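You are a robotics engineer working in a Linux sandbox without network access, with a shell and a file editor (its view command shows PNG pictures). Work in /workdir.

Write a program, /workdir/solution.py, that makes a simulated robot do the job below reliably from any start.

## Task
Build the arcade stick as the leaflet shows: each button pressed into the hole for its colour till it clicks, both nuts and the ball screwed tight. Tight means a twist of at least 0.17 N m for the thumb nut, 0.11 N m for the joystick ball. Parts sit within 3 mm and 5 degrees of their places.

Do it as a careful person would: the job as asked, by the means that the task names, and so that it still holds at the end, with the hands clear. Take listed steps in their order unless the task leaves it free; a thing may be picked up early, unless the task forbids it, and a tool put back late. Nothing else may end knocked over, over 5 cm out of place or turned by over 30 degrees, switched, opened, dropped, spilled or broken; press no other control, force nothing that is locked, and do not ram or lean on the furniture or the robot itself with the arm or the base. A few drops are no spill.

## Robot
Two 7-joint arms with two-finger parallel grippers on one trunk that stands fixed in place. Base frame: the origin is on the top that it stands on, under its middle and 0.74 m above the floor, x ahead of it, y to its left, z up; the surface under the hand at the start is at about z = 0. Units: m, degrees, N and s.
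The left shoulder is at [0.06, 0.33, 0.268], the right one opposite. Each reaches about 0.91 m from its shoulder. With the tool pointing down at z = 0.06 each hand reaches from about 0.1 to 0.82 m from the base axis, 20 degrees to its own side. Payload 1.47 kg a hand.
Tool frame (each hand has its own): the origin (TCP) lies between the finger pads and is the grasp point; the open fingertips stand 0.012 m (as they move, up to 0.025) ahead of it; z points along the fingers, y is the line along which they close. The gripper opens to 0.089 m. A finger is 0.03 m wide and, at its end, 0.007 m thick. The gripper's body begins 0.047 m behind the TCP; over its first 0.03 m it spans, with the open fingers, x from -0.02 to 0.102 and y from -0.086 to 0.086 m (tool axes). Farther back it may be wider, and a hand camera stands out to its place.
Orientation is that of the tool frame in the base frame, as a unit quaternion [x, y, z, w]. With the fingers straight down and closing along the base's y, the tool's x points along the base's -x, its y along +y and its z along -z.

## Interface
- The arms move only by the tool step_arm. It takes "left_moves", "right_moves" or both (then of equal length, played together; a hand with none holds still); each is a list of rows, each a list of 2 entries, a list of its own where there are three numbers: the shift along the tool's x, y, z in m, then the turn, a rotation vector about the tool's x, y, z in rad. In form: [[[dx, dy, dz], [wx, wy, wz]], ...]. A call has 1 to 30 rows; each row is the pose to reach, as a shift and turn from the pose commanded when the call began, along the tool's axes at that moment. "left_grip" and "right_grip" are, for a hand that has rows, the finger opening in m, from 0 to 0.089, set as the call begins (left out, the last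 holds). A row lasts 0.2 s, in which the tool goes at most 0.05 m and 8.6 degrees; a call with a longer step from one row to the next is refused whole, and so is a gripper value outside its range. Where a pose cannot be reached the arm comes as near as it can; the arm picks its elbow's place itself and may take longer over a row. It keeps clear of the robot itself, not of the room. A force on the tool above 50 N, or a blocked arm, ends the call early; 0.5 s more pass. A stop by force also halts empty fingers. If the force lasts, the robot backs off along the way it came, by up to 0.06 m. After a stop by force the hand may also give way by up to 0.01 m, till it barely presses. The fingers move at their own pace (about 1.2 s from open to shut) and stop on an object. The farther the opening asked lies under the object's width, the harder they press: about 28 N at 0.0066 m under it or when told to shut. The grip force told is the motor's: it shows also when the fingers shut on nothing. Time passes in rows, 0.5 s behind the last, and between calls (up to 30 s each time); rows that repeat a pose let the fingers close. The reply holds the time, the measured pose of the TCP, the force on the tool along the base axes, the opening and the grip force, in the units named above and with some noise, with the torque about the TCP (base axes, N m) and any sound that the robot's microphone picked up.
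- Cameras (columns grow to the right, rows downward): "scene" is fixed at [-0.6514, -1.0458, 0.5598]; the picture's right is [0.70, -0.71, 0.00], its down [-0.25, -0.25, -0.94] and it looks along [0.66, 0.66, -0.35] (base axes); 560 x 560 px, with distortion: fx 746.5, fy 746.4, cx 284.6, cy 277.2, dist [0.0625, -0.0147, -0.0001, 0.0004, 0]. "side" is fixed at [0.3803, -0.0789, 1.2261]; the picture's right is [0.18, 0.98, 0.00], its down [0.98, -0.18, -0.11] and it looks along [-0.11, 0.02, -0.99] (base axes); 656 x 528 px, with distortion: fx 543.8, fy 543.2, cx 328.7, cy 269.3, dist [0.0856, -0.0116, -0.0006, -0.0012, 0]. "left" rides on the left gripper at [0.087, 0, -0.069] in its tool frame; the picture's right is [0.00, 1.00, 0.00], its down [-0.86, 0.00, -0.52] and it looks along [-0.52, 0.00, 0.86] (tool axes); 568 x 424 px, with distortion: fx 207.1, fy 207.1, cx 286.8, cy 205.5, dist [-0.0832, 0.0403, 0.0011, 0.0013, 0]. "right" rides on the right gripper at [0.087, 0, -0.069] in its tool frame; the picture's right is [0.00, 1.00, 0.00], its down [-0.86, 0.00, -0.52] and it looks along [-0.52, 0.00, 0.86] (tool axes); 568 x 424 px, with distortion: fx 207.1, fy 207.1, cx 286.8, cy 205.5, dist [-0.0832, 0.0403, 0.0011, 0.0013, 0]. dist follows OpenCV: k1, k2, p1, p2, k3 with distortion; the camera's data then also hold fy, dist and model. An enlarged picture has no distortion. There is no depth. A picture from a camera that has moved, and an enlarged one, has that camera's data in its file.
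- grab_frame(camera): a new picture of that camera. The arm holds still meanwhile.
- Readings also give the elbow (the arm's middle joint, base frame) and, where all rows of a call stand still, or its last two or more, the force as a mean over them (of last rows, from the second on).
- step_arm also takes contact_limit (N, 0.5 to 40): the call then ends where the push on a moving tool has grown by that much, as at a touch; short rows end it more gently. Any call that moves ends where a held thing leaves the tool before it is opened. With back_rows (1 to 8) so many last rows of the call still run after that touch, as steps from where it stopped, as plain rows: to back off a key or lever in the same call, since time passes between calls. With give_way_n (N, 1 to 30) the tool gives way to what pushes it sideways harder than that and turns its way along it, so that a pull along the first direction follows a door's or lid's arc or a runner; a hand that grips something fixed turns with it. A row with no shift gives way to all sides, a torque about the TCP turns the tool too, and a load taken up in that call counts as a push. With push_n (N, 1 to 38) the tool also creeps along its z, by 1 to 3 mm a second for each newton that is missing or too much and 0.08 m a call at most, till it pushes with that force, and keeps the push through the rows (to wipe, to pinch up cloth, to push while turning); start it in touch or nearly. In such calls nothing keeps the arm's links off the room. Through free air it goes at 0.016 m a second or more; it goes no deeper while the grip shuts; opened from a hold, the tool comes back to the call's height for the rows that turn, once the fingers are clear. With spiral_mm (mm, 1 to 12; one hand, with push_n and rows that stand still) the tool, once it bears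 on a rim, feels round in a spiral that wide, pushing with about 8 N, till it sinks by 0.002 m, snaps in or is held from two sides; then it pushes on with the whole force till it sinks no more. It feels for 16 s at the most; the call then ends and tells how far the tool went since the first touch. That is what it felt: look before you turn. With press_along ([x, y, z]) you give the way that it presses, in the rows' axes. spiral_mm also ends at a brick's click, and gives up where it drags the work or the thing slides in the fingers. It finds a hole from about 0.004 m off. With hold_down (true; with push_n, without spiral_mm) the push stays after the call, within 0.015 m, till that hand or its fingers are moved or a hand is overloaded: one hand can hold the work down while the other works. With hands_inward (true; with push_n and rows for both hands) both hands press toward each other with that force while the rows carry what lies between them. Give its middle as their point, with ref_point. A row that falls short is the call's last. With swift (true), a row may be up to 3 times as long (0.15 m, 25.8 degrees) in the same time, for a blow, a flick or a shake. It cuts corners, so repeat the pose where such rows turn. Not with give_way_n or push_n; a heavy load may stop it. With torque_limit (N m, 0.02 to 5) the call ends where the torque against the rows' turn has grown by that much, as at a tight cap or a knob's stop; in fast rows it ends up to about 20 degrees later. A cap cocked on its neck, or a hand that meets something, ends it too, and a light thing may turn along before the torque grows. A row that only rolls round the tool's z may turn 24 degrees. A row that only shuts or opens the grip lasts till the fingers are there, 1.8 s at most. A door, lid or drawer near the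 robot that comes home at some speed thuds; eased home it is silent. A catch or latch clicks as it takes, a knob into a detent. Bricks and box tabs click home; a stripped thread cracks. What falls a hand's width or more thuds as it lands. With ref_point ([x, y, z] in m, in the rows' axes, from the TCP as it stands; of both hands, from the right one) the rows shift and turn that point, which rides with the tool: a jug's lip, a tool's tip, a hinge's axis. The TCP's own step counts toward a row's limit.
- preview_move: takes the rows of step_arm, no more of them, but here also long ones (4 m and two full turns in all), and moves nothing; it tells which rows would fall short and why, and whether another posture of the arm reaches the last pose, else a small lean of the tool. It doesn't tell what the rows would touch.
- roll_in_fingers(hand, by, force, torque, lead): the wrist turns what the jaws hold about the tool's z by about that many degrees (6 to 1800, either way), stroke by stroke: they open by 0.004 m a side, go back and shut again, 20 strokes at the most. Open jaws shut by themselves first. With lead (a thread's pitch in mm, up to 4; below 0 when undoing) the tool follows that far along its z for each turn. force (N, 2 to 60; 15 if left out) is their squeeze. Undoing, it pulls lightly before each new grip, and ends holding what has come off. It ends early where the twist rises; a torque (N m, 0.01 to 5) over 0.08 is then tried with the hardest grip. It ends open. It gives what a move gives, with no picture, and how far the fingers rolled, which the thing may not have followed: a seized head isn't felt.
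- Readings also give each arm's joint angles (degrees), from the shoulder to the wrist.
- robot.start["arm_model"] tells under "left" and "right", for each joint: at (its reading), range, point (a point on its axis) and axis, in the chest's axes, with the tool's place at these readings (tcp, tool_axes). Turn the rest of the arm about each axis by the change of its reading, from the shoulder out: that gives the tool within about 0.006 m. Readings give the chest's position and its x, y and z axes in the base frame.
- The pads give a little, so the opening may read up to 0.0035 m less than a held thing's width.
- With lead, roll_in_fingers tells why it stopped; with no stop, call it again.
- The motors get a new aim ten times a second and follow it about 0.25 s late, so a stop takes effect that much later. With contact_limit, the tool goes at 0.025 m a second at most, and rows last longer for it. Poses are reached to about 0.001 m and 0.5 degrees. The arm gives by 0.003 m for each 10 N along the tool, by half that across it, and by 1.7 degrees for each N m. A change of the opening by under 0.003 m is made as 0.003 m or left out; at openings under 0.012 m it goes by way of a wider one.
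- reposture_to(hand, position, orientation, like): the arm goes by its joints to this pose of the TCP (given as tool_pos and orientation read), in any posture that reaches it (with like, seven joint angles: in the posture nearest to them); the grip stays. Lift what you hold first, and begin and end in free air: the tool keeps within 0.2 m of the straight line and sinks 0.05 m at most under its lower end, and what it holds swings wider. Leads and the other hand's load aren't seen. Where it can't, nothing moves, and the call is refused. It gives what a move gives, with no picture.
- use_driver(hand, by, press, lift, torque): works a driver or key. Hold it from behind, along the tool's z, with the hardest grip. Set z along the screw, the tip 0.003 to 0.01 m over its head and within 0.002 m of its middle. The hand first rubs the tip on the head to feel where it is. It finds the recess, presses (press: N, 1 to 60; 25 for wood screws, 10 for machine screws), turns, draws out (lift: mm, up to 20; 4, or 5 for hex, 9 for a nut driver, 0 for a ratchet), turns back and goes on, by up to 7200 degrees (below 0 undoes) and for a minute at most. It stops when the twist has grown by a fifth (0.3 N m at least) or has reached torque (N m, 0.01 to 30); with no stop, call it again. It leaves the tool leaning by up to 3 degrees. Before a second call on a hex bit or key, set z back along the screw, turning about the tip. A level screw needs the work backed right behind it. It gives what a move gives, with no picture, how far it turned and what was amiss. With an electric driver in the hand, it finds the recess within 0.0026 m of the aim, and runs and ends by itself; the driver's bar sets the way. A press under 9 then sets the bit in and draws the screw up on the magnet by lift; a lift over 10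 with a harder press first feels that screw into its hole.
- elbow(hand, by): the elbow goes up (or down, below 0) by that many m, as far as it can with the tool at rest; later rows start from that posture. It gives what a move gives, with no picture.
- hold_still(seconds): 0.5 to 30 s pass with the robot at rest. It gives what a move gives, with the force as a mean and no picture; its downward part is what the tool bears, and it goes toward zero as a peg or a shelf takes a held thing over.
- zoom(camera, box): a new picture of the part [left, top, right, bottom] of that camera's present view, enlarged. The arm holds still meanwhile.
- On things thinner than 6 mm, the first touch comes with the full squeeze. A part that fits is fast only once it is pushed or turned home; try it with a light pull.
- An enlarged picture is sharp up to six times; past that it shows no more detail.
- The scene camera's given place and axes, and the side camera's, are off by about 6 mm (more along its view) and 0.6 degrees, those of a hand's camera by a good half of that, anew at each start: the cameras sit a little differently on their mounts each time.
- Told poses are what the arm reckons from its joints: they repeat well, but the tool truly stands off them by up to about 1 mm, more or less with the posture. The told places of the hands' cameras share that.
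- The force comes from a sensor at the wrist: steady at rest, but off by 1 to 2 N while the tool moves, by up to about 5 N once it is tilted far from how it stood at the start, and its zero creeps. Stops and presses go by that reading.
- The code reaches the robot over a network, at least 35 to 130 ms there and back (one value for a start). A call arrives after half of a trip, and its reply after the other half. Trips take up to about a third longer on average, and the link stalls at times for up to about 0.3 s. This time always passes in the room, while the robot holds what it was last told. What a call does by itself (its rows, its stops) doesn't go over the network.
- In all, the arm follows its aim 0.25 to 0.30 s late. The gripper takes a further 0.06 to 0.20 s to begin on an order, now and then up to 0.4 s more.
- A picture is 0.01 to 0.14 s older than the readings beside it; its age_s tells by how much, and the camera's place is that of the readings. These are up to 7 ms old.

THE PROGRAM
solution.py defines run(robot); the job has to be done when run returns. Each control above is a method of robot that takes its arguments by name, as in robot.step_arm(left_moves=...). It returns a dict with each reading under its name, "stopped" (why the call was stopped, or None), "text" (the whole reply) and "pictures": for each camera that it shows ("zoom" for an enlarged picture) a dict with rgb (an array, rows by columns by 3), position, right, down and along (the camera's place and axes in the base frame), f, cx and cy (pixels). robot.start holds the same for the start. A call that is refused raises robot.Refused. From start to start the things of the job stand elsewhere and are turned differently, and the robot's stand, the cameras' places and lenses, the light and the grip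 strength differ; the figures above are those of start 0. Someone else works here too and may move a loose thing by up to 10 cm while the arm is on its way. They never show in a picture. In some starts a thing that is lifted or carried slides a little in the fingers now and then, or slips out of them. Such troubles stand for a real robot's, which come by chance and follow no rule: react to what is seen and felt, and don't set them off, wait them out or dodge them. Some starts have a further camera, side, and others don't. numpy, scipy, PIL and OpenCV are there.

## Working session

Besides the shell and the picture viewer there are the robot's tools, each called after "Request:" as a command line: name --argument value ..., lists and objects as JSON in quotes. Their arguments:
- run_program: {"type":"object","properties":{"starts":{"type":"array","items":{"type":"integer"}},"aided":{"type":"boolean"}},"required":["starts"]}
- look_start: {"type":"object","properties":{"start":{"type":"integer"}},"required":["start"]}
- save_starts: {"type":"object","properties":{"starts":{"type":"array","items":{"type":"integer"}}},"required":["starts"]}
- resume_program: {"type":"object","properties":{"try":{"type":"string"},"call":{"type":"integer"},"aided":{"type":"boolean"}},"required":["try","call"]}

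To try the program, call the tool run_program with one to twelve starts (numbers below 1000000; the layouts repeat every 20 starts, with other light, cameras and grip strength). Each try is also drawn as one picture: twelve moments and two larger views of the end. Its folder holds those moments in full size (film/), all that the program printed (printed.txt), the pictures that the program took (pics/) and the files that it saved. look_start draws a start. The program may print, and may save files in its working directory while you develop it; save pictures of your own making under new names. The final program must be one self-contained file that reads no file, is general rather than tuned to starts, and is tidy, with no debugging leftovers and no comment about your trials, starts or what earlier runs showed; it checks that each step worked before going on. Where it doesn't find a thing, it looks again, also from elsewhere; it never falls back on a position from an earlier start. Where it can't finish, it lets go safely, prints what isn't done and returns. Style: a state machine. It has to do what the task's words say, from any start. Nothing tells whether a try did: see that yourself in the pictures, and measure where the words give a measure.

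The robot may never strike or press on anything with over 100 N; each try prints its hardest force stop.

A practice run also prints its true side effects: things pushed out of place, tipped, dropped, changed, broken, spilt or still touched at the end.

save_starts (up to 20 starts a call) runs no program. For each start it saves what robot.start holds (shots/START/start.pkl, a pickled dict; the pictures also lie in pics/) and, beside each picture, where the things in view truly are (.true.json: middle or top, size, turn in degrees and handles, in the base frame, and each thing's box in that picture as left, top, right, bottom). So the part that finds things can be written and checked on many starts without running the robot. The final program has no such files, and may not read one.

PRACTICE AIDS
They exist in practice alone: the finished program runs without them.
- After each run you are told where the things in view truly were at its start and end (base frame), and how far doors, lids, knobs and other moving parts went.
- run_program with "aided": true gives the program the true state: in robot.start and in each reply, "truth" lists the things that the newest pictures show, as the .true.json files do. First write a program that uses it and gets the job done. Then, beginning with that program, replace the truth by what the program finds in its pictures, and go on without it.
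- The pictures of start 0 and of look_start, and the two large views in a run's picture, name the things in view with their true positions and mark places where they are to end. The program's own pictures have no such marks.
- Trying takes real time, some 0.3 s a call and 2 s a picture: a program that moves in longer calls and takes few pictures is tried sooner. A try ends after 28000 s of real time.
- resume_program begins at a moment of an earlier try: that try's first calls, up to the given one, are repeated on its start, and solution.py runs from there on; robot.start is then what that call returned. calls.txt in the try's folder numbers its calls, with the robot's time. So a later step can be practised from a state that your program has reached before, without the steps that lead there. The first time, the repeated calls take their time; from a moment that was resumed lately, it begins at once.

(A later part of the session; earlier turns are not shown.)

Request:
run_program --starts '[188,189,190,191,192,193,194,195]'

```text
start 188: the program ran to its end; ended at 1560 s after 953 calls; force stops 0; side effects: none; picture: runs/067_start188/film.png
truly, at the start (base frame, m): circuit board middle [0.521, 0.458, 0.019], turned -77.0 degrees; joystick unit middle [0.482, 0.231, 0.039], turned -74.0 degrees; button panel middle [0.277, 0.496, 0.026], turned -115.0 degrees; shaft sleeve middle [0.351, -0.023, 0.015], turned 168.0 degrees; dust washer middle [0.439, -0.174, 0.019], turned -90.0 degrees; thumb nut middle [0.282, -0.048, 0.007], turned -34.0 degrees; thumb nut middle [0.564, 0.105, 0.007], turned 69.0 degrees; orange arcade button middle [0.252, -0.113, 0.015], turned -6.0 degrees; teal arcade button middle [0.324, -0.118, 0.015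], turned 102.0 degrees; white arcade button middle [0.444, -0.267, 0.015], turned 34.0 degrees; purple arcade button middle [0.594, -0.201, 0.015], turned -82.0 degrees; teal arcade button middle [0.19, -0.273, 0.015], turned -78.0 degrees; purple arcade button middle [0.096, -0.176, 0.015], turned 24.0 degrees; orange arcade button middle [0.251, -0.297, 0.015], turned 30.0 degrees; white arcade button middle [0.121, 0.129, 0.015], turned 91.0 degrees; start button middle [0.527, 0.003, 0.015], turned -178.0 degrees
truly, at the end (base frame, m): circuit board middle [0.291, 0.114, 0.018], turned -91.0 degrees; joystick unit middle [0.285, 0.24, 0.047], turned 0.0 degrees; button panel middle [0.292, 0.154, 0.048], turned -91.0 degrees; shaft sleeve middle [0.285, 0.24, 0.06], turned -147.0 degrees; dust washer middle [0.285, 0.24, 0.051], turned -13.0 degrees; thumb nut middle [0.355, 0.276, 0.057], turned 123.0 degrees; thumb nut middle [0.228, 0.034, 0.057], turned 57.0 degrees; orange arcade button middle [0.297, 0.169, 0.046], turned 9.0 degrees; teal arcade button middle [0.312, 0.131, 0.046], turned 115.0 degrees; white arcade button middle [0.311, 0.093, 0.046], turned 109.0 degrees; purple arcade button middle [0.304, 0.055, 0.046], turned 23.0 degrees; teal arcade button middle [0.257, 0.17, 0.046], turned -20.0 degrees; purple arcade button middle [0.272, 0.132, 0.046], turned 7.0 degrees; orange arcade button middle [0.271, 0.094, 0.046], turned 103.0 degrees; white arcade button middle [0.264, 0.056, 0.046], turned 60.0 degrees; start button middle [0.345, 0.188, 0.046], turned -60.0 degrees
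LOCATE: the joystick is not where it was
CARRY: the right arm finds no way to its place
The arcade stick is built.
calls 953 time 1560s cpu 159s hues ['orange', 'teal', 'grey', 'purple', 'teal', 'purple', 'orange', 'grey']

start 189: the program ran to its end; ended at 1443 s after 869 calls; force stops 0; side effects: none; picture: runs/067_start189/film.png
truly, at the start (base frame, m): circuit board middle [0.503, 0.007, 0.019], turned 26.0 degrees; joystick unit middle [0.439, -0.192, 0.039], turned 86.0 degrees; button panel middle [0.232, 0.09, 0.026], turned -110.0 degrees; shaft sleeve middle [0.375, -0.697, 0.015], turned 13.0 degrees; dust washer middle [0.431, -0.589, 0.019], turned -96.0 degrees; thumb nut middle [0.351, -0.427, 0.007], turned 148.0 degrees; thumb nut middle [0.336, -0.527, 0.007], turned 140.0 degrees; orange arcade button middle [0.143, -0.425, 0.015], turned -104.0 degrees; teal arcade button middle [0.158, -0.108, 0.015], turned -177.0 degrees; white arcade button middle [0.081, -0.516, 0.015], turned 47.0 degrees; purple arcade button middle [0.229, -0.437, 0.015], turned 85.0 degrees; teal arcade button middle [0.033, -0.436, 0.015], turned 81.0 degrees; purple arcade button middle [0.135, -0.251, 0.015], turned 162.0 degrees; orange arcade button middle [0.529, -0.585, 0.015], turned 39.0 degrees; white arcade button middle [0.443, -0.692, 0.015], turned -110.0 degrees; start button middle [0.425, -0.272, 0.015], turned -11.0 degrees
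truly, at the end (base frame, m): circuit board middle [0.29, -0.293, 0.018], turned -91.0 degrees; joystick unit middle [0.284, -0.168, 0.047], turned -180.0 degrees; button panel middle [0.292, -0.253, 0.048], turned -91.0 degrees; shaft sleeve middle [0.285, -0.168, 0.06], turned 88.0 degrees; dust washer middle [0.285, -0.168, 0.051], turned -96.0 degrees; thumb nut middle [0.227, -0.374, 0.057], turned -126.0 degrees; thumb nut middle [0.355, -0.132, 0.057], turned -106.0 degrees; orange arcade button middle [0.271, -0.313, 0.046], turned 29.0 degrees; teal arcade button middle [0.311, -0.276, 0.046], turned 107.0 degrees; white arcade button middle [0.264, -0.351, 0.046], turned 166.0 degrees; purple arcade button middle [0.304, -0.352, 0.046], turned 99.0 degrees; teal arcade button middle [0.257, -0.237, 0.046], turned 139.0 degrees; purple arcade button middle [0.271, -0.275, 0.046], turned 115.0 degrees; orange arcade button middle [0.297, -0.238, 0.046], turned 98.0 degrees; white arcade button middle [0.311, -0.314, 0.046], turned 10.0 degrees; start button middle [0.344, -0.218, 0.046], turned 33.0 degrees
The arcade stick is built.
calls 869 time 1443s cpu 142s hues ['orange', 'teal', 'grey', 'purple', 'teal', 'purple', 'orange', 'grey']

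start 190: the program ran to its end; ended at 1637 s after 1003 calls; force stops 0; side effects: none; picture: runs/067_start190/film.png
truly, at the start (base frame, m): circuit board middle [0.399, 0.414, 0.015], turned 0.0 degrees; joystick unit middle [0.409, 0.209, 0.039], turned 52.0 degrees; button panel middle [0.193, 0.525, 0.026], turned -92.0 degrees; shaft sleeve middle [0.466, -0.099, 0.015], turned 93.0 degrees; dust washer middle [0.382, -0.167, 0.019], turned -90.0 degrees; thumb nut middle [0.463, 0.102, 0.007], turned -178.0 degrees; thumb nut middle [0.313, 0.005, 0.007], turned -131.0 degrees; orange arcade button middle [0.236, -0.24, 0.015], turned -59.0 degrees; teal arcade button middle [0.22, -0.008, 0.015], turned 148.0 degrees; white arcade button middle [0.105, -0.155, 0.015], turned -49.0 degrees; purple arcade button middle [0.51, -0.244, 0.015], turned 16.0 degrees; teal arcade button middle [0.154, -0.025, 0.015], turned 177.0 degrees; purple arcade button middle [0.027, -0.228, 0.015], turned -110.0 degrees; orange arcade button middle [0.068, 0.104, 0.015], turned 61.0 degrees; white arcade button middle [0.089, 0.218, 0.015], turned 4.0 degrees; start button middle [0.41, 0.113, 0.015], turned -174.0 degrees
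truly, at the end (base frame, m): circuit board middle [0.242, 0.163, 0.018], turned -92.0 degrees; joystick unit middle [0.238, 0.288, 0.047], turned 88.0 degrees; button panel middle [0.243, 0.203, 0.048], turned -92.0 degrees; shaft sleeve middle [0.466, -0.099, 0.015], turned 93.0 degrees; dust washer middle [0.382, -0.167, 0.019], turned -90.0 degrees; thumb nut middle [0.31, 0.323, 0.057], turned 48.0 degrees; thumb nut middle [0.177, 0.083, 0.057], turned 140.0 degrees; orange arcade button middle [0.236, -0.24, 0.015], turned -59.0 degrees; teal arcade button middle [0.22, -0.008, 0.015], turned 148.0 degrees; white arcade button middle [0.105, -0.155, 0.015], turned -49.0 degrees; purple arcade button middle [0.51, -0.244, 0.015], turned 16.0 degrees; teal arcade button middle [0.154, -0.025, 0.015], turned 177.0 degrees; purple arcade button middle [0.027, -0.228, 0.015], turned -110.0 degrees; orange arcade button middle [0.068, 0.104, 0.015], turned 61.0 degrees; white arcade button middle [0.089, 0.218, 0.015], turned 4.0 degrees; start button middle [0.41, 0.113, 0.015], turned -174.0 degrees
LOCATE: the board is not where it was
APPROACH: the left arm finds no way to its place
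CARRY: the left hand was stopped short: stopped in row 4 (left hand): the held thing left the tool; the commanded pose is now the measured one
PICK: the fingers met something on their way to the thumb nut
LOCATE: the thumb nut is not where it was
LOCATE: the thumb nut is not where it was
LOCATE: the thumb nut is not where it was
LOCATE: the thumb nut is not where it was
LOCATE: the thumb nut is not where it was
LOCATE: the thumb nut is not where it was
LOCATE: the thumb nut is not where it was
LOCATE: the thumb nut is not where it was
LOCATE: the thumb nut is not where it was
LOCATE: the thumb nut is not where it was
PICK: the fingers met something on their way to the thumb nut
PICK: the fingers met something on their way to the thumb nut
CHECK: the thumb nut does not sit in its seat
CHECK: the thumb nut does not sit in its seat
CHECK: the thumb nut does not sit in its seat
CHECK: the thumb nut does not sit in its seat
CHECK: the thumb nut does not sit in its seat
CHECK: the thumb nut does not sit in its seat
CHECK: the thumb nut does not sit in its seat
CHECK: the thumb nut does not sit in its seat
Not done: thumb nut, start button, orange button, teal button, white button, purple button, teal button, purple button, orange button, white button, sleeve, washer, ball
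calls 1003 time 1637s cpu 405s hues ['orange', 'teal', 'grey', 'purple', 'teal', 'purple', 'orange', 'grey']

start 191: the program ran to its end; ended at 1583 s after 921 calls; force stops 0; side effects: none; picture: runs/067_start191/film.png
truly, at the start (base frame, m): circuit board middle [0.416, -0.02, 0.019], turned 97.0 degrees; joystick unit middle [0.443, -0.178, 0.039], turned -157.0 degrees; button panel middle [0.244, 0.136, 0.026], turned -100.0 degrees; shaft sleeve middle [0.275, -0.375, 0.015], turned 135.0 degrees; dust washer middle [0.408, -0.541, 0.019], turned -87.0 degrees; thumb nut middle [0.154, -0.449, 0.007], turned 43.0 degrees; thumb nut middle [0.309, -0.466, 0.007], turned -104.0 degrees; orange arcade button middle [0.503, -0.334, 0.015], turned 92.0 degrees; teal arcade button middle [0.221, -0.426, 0.015], turned -52.0 degrees; white arcade button middle [0.426, -0.71, 0.015], turned -38.0 degrees; purple arcade button middle [0.292, -0.677, 0.015], turned 111.0 degrees; teal arcade button middle [0.024, -0.625, 0.015], turned -64.0 degrees; purple arcade button middle [0.094, -0.151, 0.015], turned 65.0 degrees; orange arcade button middle [0.191, -0.693, 0.015], turned -34.0 degrees; white arcade button middle [0.072, -0.487, 0.015], turned -54.0 degrees; start button middle [0.524, -0.537, 0.015], turned 21.0 degrees
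truly, at the end (base frame, m): circuit board middle [0.261, -0.246, 0.018], turned -90.0 degrees; joystick unit middle [0.254, -0.121, 0.047], turned 0.0 degrees; button panel middle [0.261, -0.206, 0.048], turned -90.0 degrees; shaft sleeve middle [0.253, -0.121, 0.06], turned -91.0 degrees; dust washer middle [0.254, -0.121, 0.051], turned -15.0 degrees; thumb nut middle [0.198, -0.327, 0.057], turned 171.0 degrees; thumb nut middle [0.324, -0.084, 0.057], turned -14.0 degrees; orange arcade button middle [0.241, -0.267, 0.046], turned 136.0 degrees; teal arcade button middle [0.281, -0.229, 0.046], turned 23.0 degrees; white arcade button middle [0.281, -0.267, 0.046], turned 66.0 degrees; purple arcade button middle [0.274, -0.305, 0.046], turned -130.0 degrees; teal arcade button middle [0.226, -0.191, 0.046], turned 128.0 degrees; purple arcade button middle [0.241, -0.229, 0.046], turned 33.0 degrees; orange arcade button middle [0.266, -0.191, 0.046], turned 56.0 degrees; white arcade button middle [0.234, -0.305, 0.046], turned 64.0 degrees; start button middle [0.313, -0.172, 0.046], turned 95.0 degrees
APPROACH: the right hand was stopped short: out of reach
CARRY: the right hand was stopped short: stopped in row 21 (right hand): the held thing left the tool; the commanded pose is now the measured one
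The arcade stick is built.
calls 921 time 1583s cpu 152s hues ['orange', 'teal', 'grey', 'purple', 'teal', 'purple', 'orange', 'grey']

start 192: the program ran to its end; ended at 1310 s after 794 calls; force stops 0; side effects: none; picture: runs/067_start192/film.png
truly, at the start (base frame, m): circuit board middle [0.51, 0.417, 0.017], turned 86.0 degrees; joystick unit middle [0.51, 0.215, 0.039], turned 5.0 degrees; button panel middle [0.255, 0.452, 0.026], turned -73.0 degrees; shaft sleeve middle [0.304, -0.078, 0.015], turned -155.0 degrees; dust washer middle [0.454, -0.275, 0.019], turned -90.0 degrees; thumb nut middle [0.419, -0.387, 0.007], turned 107.0 degrees; thumb nut middle [0.394, -0.096, 0.007], turned -163.0 degrees; orange arcade button middle [0.289, -0.345, 0.015], turned -110.0 degrees; teal arcade button middle [0.134, 0.059, 0.015], turned -165.0 degrees; white arcade button middle [0.297, -0.222, 0.015], turned 16.0 degrees; purple arcade button middle [0.587, -0.241, 0.015], turned -1.0 degrees; teal arcade button middle [0.546, -0.097, 0.015], turned 60.0 degrees; purple arcade button middle [0.447, 0.093, 0.015], turned -134.0 degrees; orange arcade button middle [0.222, -0.084, 0.015], turned 57.0 degrees; white arcade button middle [0.356, -0.197, 0.015], turned 99.0 degrees; start button middle [0.517, -0.214, 0.015], turned -15.0 degrees
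truly, at the end (base frame, m): circuit board middle [0.297, 0.059, 0.018], turned -89.0 degrees; joystick unit middle [0.288, 0.184, 0.047], turned 92.0 degrees; button panel middle [0.297, 0.099, 0.048], turned -89.0 degrees; shaft sleeve middle [0.288, 0.184, 0.06], turned -94.0 degrees; dust washer middle [0.288, 0.184, 0.051], turned -3.0 degrees; thumb nut middle [0.237, -0.023, 0.057], turned -123.0 degrees; thumb nut middle [0.358, 0.222, 0.057], turned -15.0 degrees; orange arcade button middle [0.302, 0.114, 0.046], turned -49.0 degrees; teal arcade button middle [0.318, 0.076, 0.046], turned -134.0 degrees; white arcade button middle [0.318, 0.038, 0.046], turned 77.0 degrees; purple arcade button middle [0.313, 0.0, 0.046], turned 75.0 degrees; teal arcade button middle [0.262, 0.114, 0.046], turned -75.0 degrees; purple arcade button middle [0.278, 0.076, 0.046], turned -43.0 degrees; orange arcade button middle [0.278, 0.038, 0.046], turned 58.0 degrees; white arcade button middle [0.273, 0.0, 0.046], turned -170.0 degrees; start button middle [0.349, 0.135, 0.046], turned 61.0 degrees
The arcade stick is built.
calls 794 time 1310s cpu 107s hues ['orange', 'teal', 'grey', 'purple', 'teal', 'purple', 'orange', 'grey']

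start 193: the program ran to its end; ended at 1398 s after 863 calls; force stops 0; side effects: none; picture: runs/067_start193/film.png
truly, at the start (base frame, m): circuit board middle [0.496, 0.359, 0.019], turned -76.0 degrees; joystick unit middle [0.484, 0.128, 0.039], turned -139.0 degrees; button panel middle [0.298, 0.502, 0.026], turned -98.0 degrees; shaft sleeve middle [0.456, -0.115, 0.023], turned -132.0 degrees; dust washer middle [0.454, -0.225, 0.019], turned -90.0 degrees; thumb nut middle [0.47, -0.29, 0.007], turned -59.0 degrees; thumb nut middle [0.491, 0.045, 0.007], turned -80.0 degrees; orange arcade button middle [0.108, -0.004, 0.015], turned -65.0 degrees; teal arcade button middle [0.269, -0.097, 0.015], turned -67.0 degrees; white arcade button middle [0.31, -0.3, 0.015], turned 66.0 degrees; purple arcade button middle [0.36, -0.18, 0.015], turned -61.0 degrees; teal arcade button middle [0.4, -0.308, 0.015], turned 53.0 degrees; purple arcade button middle [0.594, -0.129, 0.015], turned 114.0 degrees; orange arcade button middle [0.171, 0.167, 0.015], turned 116.0 degrees; white arcade button middle [0.123, -0.166, 0.015], turned -60.0 degrees; start button middle [0.363, -0.056, 0.015], turned 142.0 degrees
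truly, at the end (base frame, m): circuit board middle [0.299, 0.11, 0.018], turned -89.0 degrees; joystick unit middle [0.288, 0.235, 0.047], turned -88.0 degrees; button panel middle [0.298, 0.149, 0.048], turned -89.0 degrees; shaft sleeve middle [0.288, 0.234, 0.06], turned -100.0 degrees; dust washer middle [0.288, 0.234, 0.051], turned -28.0 degrees; thumb nut middle [0.239, 0.026, 0.056], turned 19.0 degrees; thumb nut middle [0.357, 0.273, 0.057], turned 65.0 degrees; orange arcade button middle [0.303, 0.164, 0.046], turned -49.0 degrees; teal arcade button middle [0.319, 0.127, 0.046], turned -39.0 degrees; white arcade button middle [0.32, 0.089, 0.046], turned 143.0 degrees; purple arcade button middle [0.314, 0.051, 0.046], turned -15.0 degrees; teal arcade button middle [0.263, 0.163, 0.046], turned 84.0 degrees; purple arcade button middle [0.279, 0.126, 0.046], turned -140.0 degrees; orange arcade button middle [0.28, 0.088, 0.046], turned 133.0 degrees; white arcade button middle [0.274, 0.05, 0.046], turned 33.0 degrees; start button middle [0.349, 0.185, 0.046], turned 174.0 degrees
LOCATE: the teal button is not where it was
The arcade stick is built.
calls 863 time 1398s cpu 144s hues ['orange', 'teal', 'grey', 'purple', 'teal', 'purple', 'orange', 'grey']

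start 194: the program ran to its end; ended at 1334 s after 805 calls; force stops 0; side effects: none; picture: runs/067_start194/film.png
truly, at the start (base frame, m): circuit board middle [0.461, 0.596, 0.018], turned -105.0 degrees; joystick unit middle [0.487, 0.308, 0.039], turned -7.0 degrees; button panel middle [0.219, 0.571, 0.026], turned -75.0 degrees; shaft sleeve middle [0.475, 0.242, 0.015], turned 103.0 degrees; dust washer middle [0.473, -0.124, 0.019], turned -87.0 degrees; thumb nut middle [0.474, 0.162, 0.007], turned -57.0 degrees; thumb nut middle [0.342, 0.039, 0.007], turned 72.0 degrees; orange arcade button middle [0.544, -0.018, 0.015], turned 22.0 degrees; teal arcade button middle [0.275, -0.034, 0.015], turned 174.0 degrees; white arcade button middle [0.332, -0.07, 0.015], turned 61.0 degrees; purple arcade button middle [0.157, 0.12, 0.015], turned -46.0 degrees; teal arcade button middle [0.326, -0.189, 0.015], turned 120.0 degrees; purple arcade button middle [0.274, 0.035, 0.015], turned 81.0 degrees; orange arcade button middle [0.199, -0.179, 0.015], turned -58.0 degrees; white arcade button middle [0.046, 0.11, 0.015], turned -56.0 degrees; start button middle [0.187, -0.096, 0.015], turned 43.0 degrees
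truly, at the end (base frame, m): circuit board middle [0.287, 0.215, 0.018], turned -91.0 degrees; joystick unit middle [0.28, 0.34, 0.047], turned 0.0 degrees; button panel middle [0.287, 0.255, 0.048], turned -91.0 degrees; shaft sleeve middle [0.28, 0.34, 0.06], turned 177.0 degrees; dust washer middle [0.28, 0.34, 0.051], turned 31.0 degrees; thumb nut middle [0.223, 0.134, 0.057], turned 24.0 degrees; thumb nut middle [0.351, 0.376, 0.057], turned 179.0 degrees; orange arcade button middle [0.266, 0.194, 0.046], turned 96.0 degrees; teal arcade button middle [0.307, 0.232, 0.046], turned -157.0 degrees; white arcade button middle [0.306, 0.194, 0.046], turned 0.0 degrees; purple arcade button middle [0.267, 0.232, 0.046], turned -17.0 degrees; teal arcade button middle [0.252, 0.271, 0.046], turned 165.0 degrees; purple arcade button middle [0.3, 0.156, 0.046], turned 96.0 degrees; orange arcade button middle [0.292, 0.27, 0.046], turned 16.0 degrees; white arcade button middle [0.26, 0.156, 0.046], turned 18.0 degrees; start button middle [0.34, 0.289, 0.046], turned 117.0 degrees
The arcade stick is built.
calls 805 time 1334s cpu 113s hues ['orange', 'teal', 'grey', 'purple', 'teal', 'purple', 'orange', 'grey']

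start 195: the program ran to its end; ended at 1531 s after 952 calls; force stops 0; side effects: none; picture: runs/067_start195/film.png
truly, at the start (base frame, m): circuit board middle [0.512, 0.326, 0.007], turned -73.0 degrees; joystick unit middle [0.443, 0.19, 0.039], turned 136.0 degrees; button panel middle [0.203, 0.596, 0.026], turned -68.0 degrees; shaft sleeve middle [0.416, -0.249, 0.015], turned 66.0 degrees; dust washer middle [0.454, -0.125, 0.019], turned -90.0 degrees; thumb nut middle [0.438, 0.078, 0.015], turned 161.0 degrees; thumb nut middle [0.58, -0.132, 0.007], turned -149.0 degrees; orange arcade button middle [0.537, 0.153, 0.015], turned 150.0 degrees; teal arcade button middle [0.269, -0.036, 0.015], turned -73.0 degrees; white arcade button middle [0.124, 0.17, 0.015], turned 35.0 degrees; purple arcade button middle [0.533, 0.037, 0.015], turned -168.0 degrees; teal arcade button middle [0.251, -0.135, 0.015], turned 9.0 degrees; purple arcade button middle [0.193, -0.226, 0.015], turned -95.0 degrees; orange arcade button middle [0.389, -0.124, 0.015], turned 71.0 degrees; white arcade button middle [0.249, 0.034, 0.015], turned 58.0 degrees; start button middle [0.53, -0.025, 0.015], turned 96.0 degrees
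truly, at the end (base frame, m): circuit board middle [0.288, 0.213, 0.018], turned -91.0 degrees; joystick unit middle [0.282, 0.338, 0.047], turned -90.0 degrees; button panel middle [0.289, 0.253, 0.048], turned -91.0 degrees; shaft sleeve middle [0.282, 0.338, 0.06], turned 138.0 degrees; dust washer middle [0.283, 0.338, 0.051], turned -38.0 degrees; thumb nut middle [0.353, 0.374, 0.057], turned 15.0 degrees; thumb nut middle [0.224, 0.132, 0.057], turned -22.0 degrees; orange arcade button middle [0.267, 0.193, 0.046], turned -136.0 degrees; teal arcade button middle [0.254, 0.269, 0.046], turned -11.0 degrees; white arcade button middle [0.261, 0.155, 0.046], turned 49.0 degrees; purple arcade button middle [0.3, 0.154, 0.046], turned -158.0 degrees; teal arcade button middle [0.308, 0.23, 0.046], turned 37.0 degrees; purple arcade button middle [0.268, 0.231, 0.046], turned -7.0 degrees; orange arcade button middle [0.294, 0.268, 0.046], turned 58.0 degrees; white arcade button middle [0.307, 0.192, 0.046], turned 41.0 degrees; start button middle [0.342, 0.287, 0.046], turned -160.0 degrees
CARRY: the left hand was stopped short: stopped in row 17 (left hand): the held thing left the tool; the commanded pose is now the measured one
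CARRY: the left hand was stopped short: stopped in row 18 (left hand): the held thing left the tool; the commanded pose is now the measured one
The arcade stick is built.
calls 952 time 1531s cpu 166s hues ['orange', 'teal', 'grey', 'purple', 'teal', 'purple', 'orange', 'grey']
```

```bash
cd /workdir && grep -n "^==\|^[A-Z_]*: " runs/067_start190/log.txt | sed -n 1,200p | cut -c1-150 | awk 'NR>30' | head -170
```

```text
320:== LOCATE after #173 
331:== PICK after #180 
337:== CARRY after #184 
341:== ALIGN after #187 
354:== LOWER after #197 
363:== CHECK after #205 foot [0.4 0.1 0.3]
368:== CHOOSE after #208 
369:== APPROACH after #208 thumb nut left cost 1.0 seats True stance 0/0 from [314.6   3.2  -1.4] yaw 75.0 tilt 0.0 to [311.1 321.   50.8] yaw -105.1 
376:== LOCATE after #214 
391:== PICK after #220 
398:== CARRY after #224 
402:== RECOVER after #226 foot [281.2 107.1 -16.3]
405:== SEARCH after #228 
415:== CHOOSE after #236 
416:== APPROACH after #236 thumb nut left cost 3.7 seats True stance 0/0 from [465.3 100.2  -1.7] yaw 15.0 tilt 0.0 to [311.1 321.   50.8] yaw -105.1 
421:== LOCATE after #240 
435:== PICK after #245 
442:== CARRY after #249 
447:== ALIGN after #253 
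455:== INSERT after #257 
457:== THREAD after #258 foot [-0.3 -0.3  4.2]
463:== TIGHTEN after #263 foot [-1.5 -1.5  3.4]
562:== CHECK after #326 foot [-0.9 -1.3 -1.2]
567:== CHOOSE after #329 
568:== APPROACH after #329 thumb nut right cost 4.9 seats False stance 0/0 from [348.5   1.3   0.3] yaw 163.5 tilt 27.1 to [ 270. -100.    0.] yaw -10
576:== LOCATE after #336 
590:== PICK after #341 
593:== RECOVER after #342 
595:== SEARCH after #343 
604:== CHOOSE after #350 
605:== APPROACH after #350 thumb nut left cost 7.5 seats False stance 0/0 from [334.2  -4.2   7.5] yaw -126.9 tilt 60.3 to [530. 400.   0.] yaw -165.2
613:== LOCATE after #357 
628:== RECOVER after #362 
630:== SEARCH after #363 
640:== CHOOSE after #371 
641:== APPROACH after #371 thumb nut left cost 6.1 seats False stance 0/0 from [333.5   6.5   5.3] yaw 150.2 tilt 56.7 to [530. 400.   0.] yaw -165.2 
645:== LOCATE after #374 
662:== RECOVER after #381 
664:== SEARCH after #382 
675:== CHOOSE after #391 
676:== APPROACH after #391 thumb nut right cost 6.3 seats False stance 0/0 from [333.7   5.3   6.8] yaw -25.5 tilt 55.3 to [ 270. -100.    0.] yaw -10
681:== LOCATE after #395 
693:== RECOVER after #398 
695:== SEARCH after #399 
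704:== CHOOSE after #406 
705:== APPROACH after #406 thumb nut right cost 13.0 seats False stance 0/0 from [335.   -4.8   5.5] yaw -124.7 tilt 55.0 to [ 270. -100.    0.] yaw 1
709:== LOCATE after #409 
725:== RECOVER after #415 
727:== SEARCH after #416 
736:== CHOOSE after #423 
737:== APPROACH after #423 thumb nut right cost 16.1 seats False stance 0/0 from [334.9  -4.1   4.4] yaw -153.8 tilt 53.6 to [ 270. -100.    0.] yaw -
741:== LOCATE after #426 
759:== RECOVER after #435 
761:== SEARCH after #436 
769:== CHOOSE after #442 
770:== APPROACH after #442 thumb nut left cost 14.5 seats False stance 0/0 from [334.8  -4.2   5.4] yaw -153.7 tilt 53.8 to [530. 400.   0.] yaw 179.8
775:== LOCATE after #446 
791:== RECOVER after #453 
793:== SEARCH after #454 
803:== CHOOSE after #462 
804:== APPROACH after #462 thumb nut left cost 6.7 seats False stance 0/0 from [333.4   6.5   5.4] yaw 176.8 tilt 57.1 to [530. 400.   0.] yaw -165.2 
808:== LOCATE after #465 
823:== RECOVER after #470 
825:== SEARCH after #471 
835:== CHOOSE after #479 
836:== APPROACH after #479 thumb nut left cost 7.0 seats False stance 0/0 from [333.9   5.6   4.8] yaw 129.3 tilt 54.4 to [530. 400.   0.] yaw -165.2 
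840:== LOCATE after #482 
855:== RECOVER after #487 
857:== SEARCH after #488 
867:== CHOOSE after #496 
868:== APPROACH after #496 thumb nut left cost 7.4 seats False stance 0/0 from [333.6   5.9   5. ] yaw -26.1 tilt 54.6 to [530. 400.   0.] yaw 179.8 t
872:== LOCATE after #499 
884:== RECOVER after #502 
886:== SEARCH after #503 
897:== CHOOSE after #512 
898:== APPROACH after #512 thumb nut right cost 12.5 seats False stance 0/0 from [333.6   5.3   6.1] yaw 154.1 tilt 55.0 to [ 270. -100.    0.] yaw -1
903:== LOCATE after #516 
920:== RECOVER after #524 
922:== SEARCH after #525 
933:== CHOOSE after #534 
934:== APPROACH after #534 thumb nut right cost 5.3 seats False stance 0/0 from [349.7   0.3   1. ] yaw -16.5 tilt 27.0 to [ 270. -100.    0.] yaw -12
938:== LOCATE after #537 
952:== PICK after #542 
955:== RECOVER after #543 
957:== SEARCH after #544 
966:== CHOOSE after #551 
967:== APPROACH after #551 thumb nut left cost 6.8 seats False stance 0/0 from [349.2   0.    0.9] yaw -16.7 tilt 27.0 to [410. 220.   0.] yaw 164.8 t
974:== LOCATE after #557 
988:== PICK after #562 
991:== RECOVER after #563 
993:== SEARCH after #564 
1005:== CHOOSE after #574 
1006:== APPROACH after #574 thumb nut left cost 7.5 seats False stance 0/0 from [348.3   1.    1. ] yaw -180.0 tilt 26.7 to [410. 220.   0.] yaw -90.2
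1012:== LOCATE after #579 
1026:== PICK after #584 
1033:== CARRY after #588 
1037:== SET_DOWN after #591 
1041:== SEARCH after #594 
1049:== CHOOSE after #600 
1050:== APPROACH after #600 thumb nut left cost 1.4 seats True stance 0/0 from [408.2 219.4  -3.7] yaw 60.0 tilt 0.0 to [186.3  77.6  50.8] yaw -165.2
1055:== LOCATE after #604 
1068:== PICK after #608 
1075:== CARRY after #612 
1080:== ALIGN after #616 
1088:== INSERT after #620 
1090:== THREAD after #621 foot [0.3 0.3 2.2]
1096:== TIGHTEN after #626 foot [ 0.3 -2.6  1.6]
1197:== CHECK after #691 foot [ 0.6 -1.2 -4.1]
1220:== RECOVER after #705 
1223:== SEARCH after #707 
1230:== CHOOSE after #712 
1231:== APPROACH after #712 thumb nut left cost 2.8 seats True stance 0/0 from [185.1  77.9  46.5] yaw 120.0 tilt 0.0 to [186.   77.8  50.3] yaw -165.
1236:== LOCATE after #716 
1254:== PICK after #724 
1259:== TIGHTEN after #728 foot [ 1.1 -1.5 -3.3]
1274:== CHECK after #735 foot [ 2.2 -1.7 -3.6]
1297:== RECOVER after #749 
1300:== SEARCH after #751 
1307:== CHOOSE after #756 
1308:== APPROACH after #756 thumb nut left cost 3.0 seats True stance 0/0 from [183.8  78.7  46.2] yaw 120.0 tilt 0.0 to [184.2  78.4  50.3] yaw -165.
1312:== LOCATE after #759 
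1328:== PICK after #765 
1333:== TIGHTEN after #769 foot [ 1.1 -1.5 -4. ]
1348:== CHECK after #776 foot [ 1.3 -1.7 -3.4]
1371:== RECOVER after #790 
1374:== SEARCH after #792 
1381:== CHOOSE after #797 
1382:== APPROACH after #797 thumb nut left cost 2.8 seats True stance 0/0 from [182.1  79.3  46.4] yaw 120.0 tilt 0.0 to [182.8  79.3  50.3] yaw -165.
1386:== LOCATE after #800 
1403:== PICK after #807 
1408:== TIGHTEN after #811 foot [ 1.  -1.7 -3.8]
1423:== CHECK after #818 foot [ 2.3 -1.1 -3.4]
1446:== RECOVER after #832 
1449:== SEARCH after #834 
1456:== CHOOSE after #839 
1457:== APPROACH after #839 thumb nut left cost 2.9 seats True stance 0/0 from [180.8  80.   46.3] yaw 120.0 tilt 0.0 to [181.4  79.8  50.3] yaw -166.
1461:== LOCATE after #842 
1478:== PICK after #849 
1483:== TIGHTEN after #853 foot [ 0.7 -1.4 -3.9]
1498:== CHECK after #860 foot [ 1.3 -1.5 -3.6]
1521:== RECOVER after #874 
1524:== SEARCH after #876 
1531:== CHOOSE after #881 
1532:== APPROACH after #881 thumb nut left cost 2.8 seats True stance 0/0 from [179.8  80.4  46.3] yaw 120.0 tilt 0.0 to [180.6  80.4  50.2] yaw -166.
1536:== LOCATE after #884 
1553:== PICK after #891 
1558:== TIGHTEN after #895 foot [ 1.2 -1.2 -4. ]
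1573:== CHECK after #902 foot [ 1.4 -1.6 -3.7]
1596:== RECOVER after #916 
1599:== SEARCH after #918 
1606:== CHOOSE after #923 
1607:== APPROACH after #923 thumb nut left cost 2.8 seats True stance 0/0 from [178.4  81.1  46.4] yaw 120.0 tilt 0.0 to [179.2  81.1  50.3] yaw -166.
1611:== LOCATE after #926 
1629:== PICK after #934 
1634:== TIGHTEN after #938 foot [ 1.  -1.3 -4.1]
1649:== CHECK after #945 foot [ 1.2 -1.4 -4. ]
1672:== RECOVER after #959 
1675:== SEARCH after #961 
1682:== CHOOSE after #966 
1683:== APPROACH after #966 thumb nut left cost 2.9 seats True stance 0/0 from [177.5  81.8  46.2] yaw 120.0 tilt 0.0 to [178.   81.6  50.2] yaw -166.
1687:== LOCATE after #969 
1705:== PICK after #977 
1710:== TIGHTEN after #981 foot [ 1.1 -1.8 -4. ]
1725:== CHECK after #988 foot [ 2.1 -1.1 -3.5]
1748:== RECOVER after #1002 
1749:== STOP after #1002 
```

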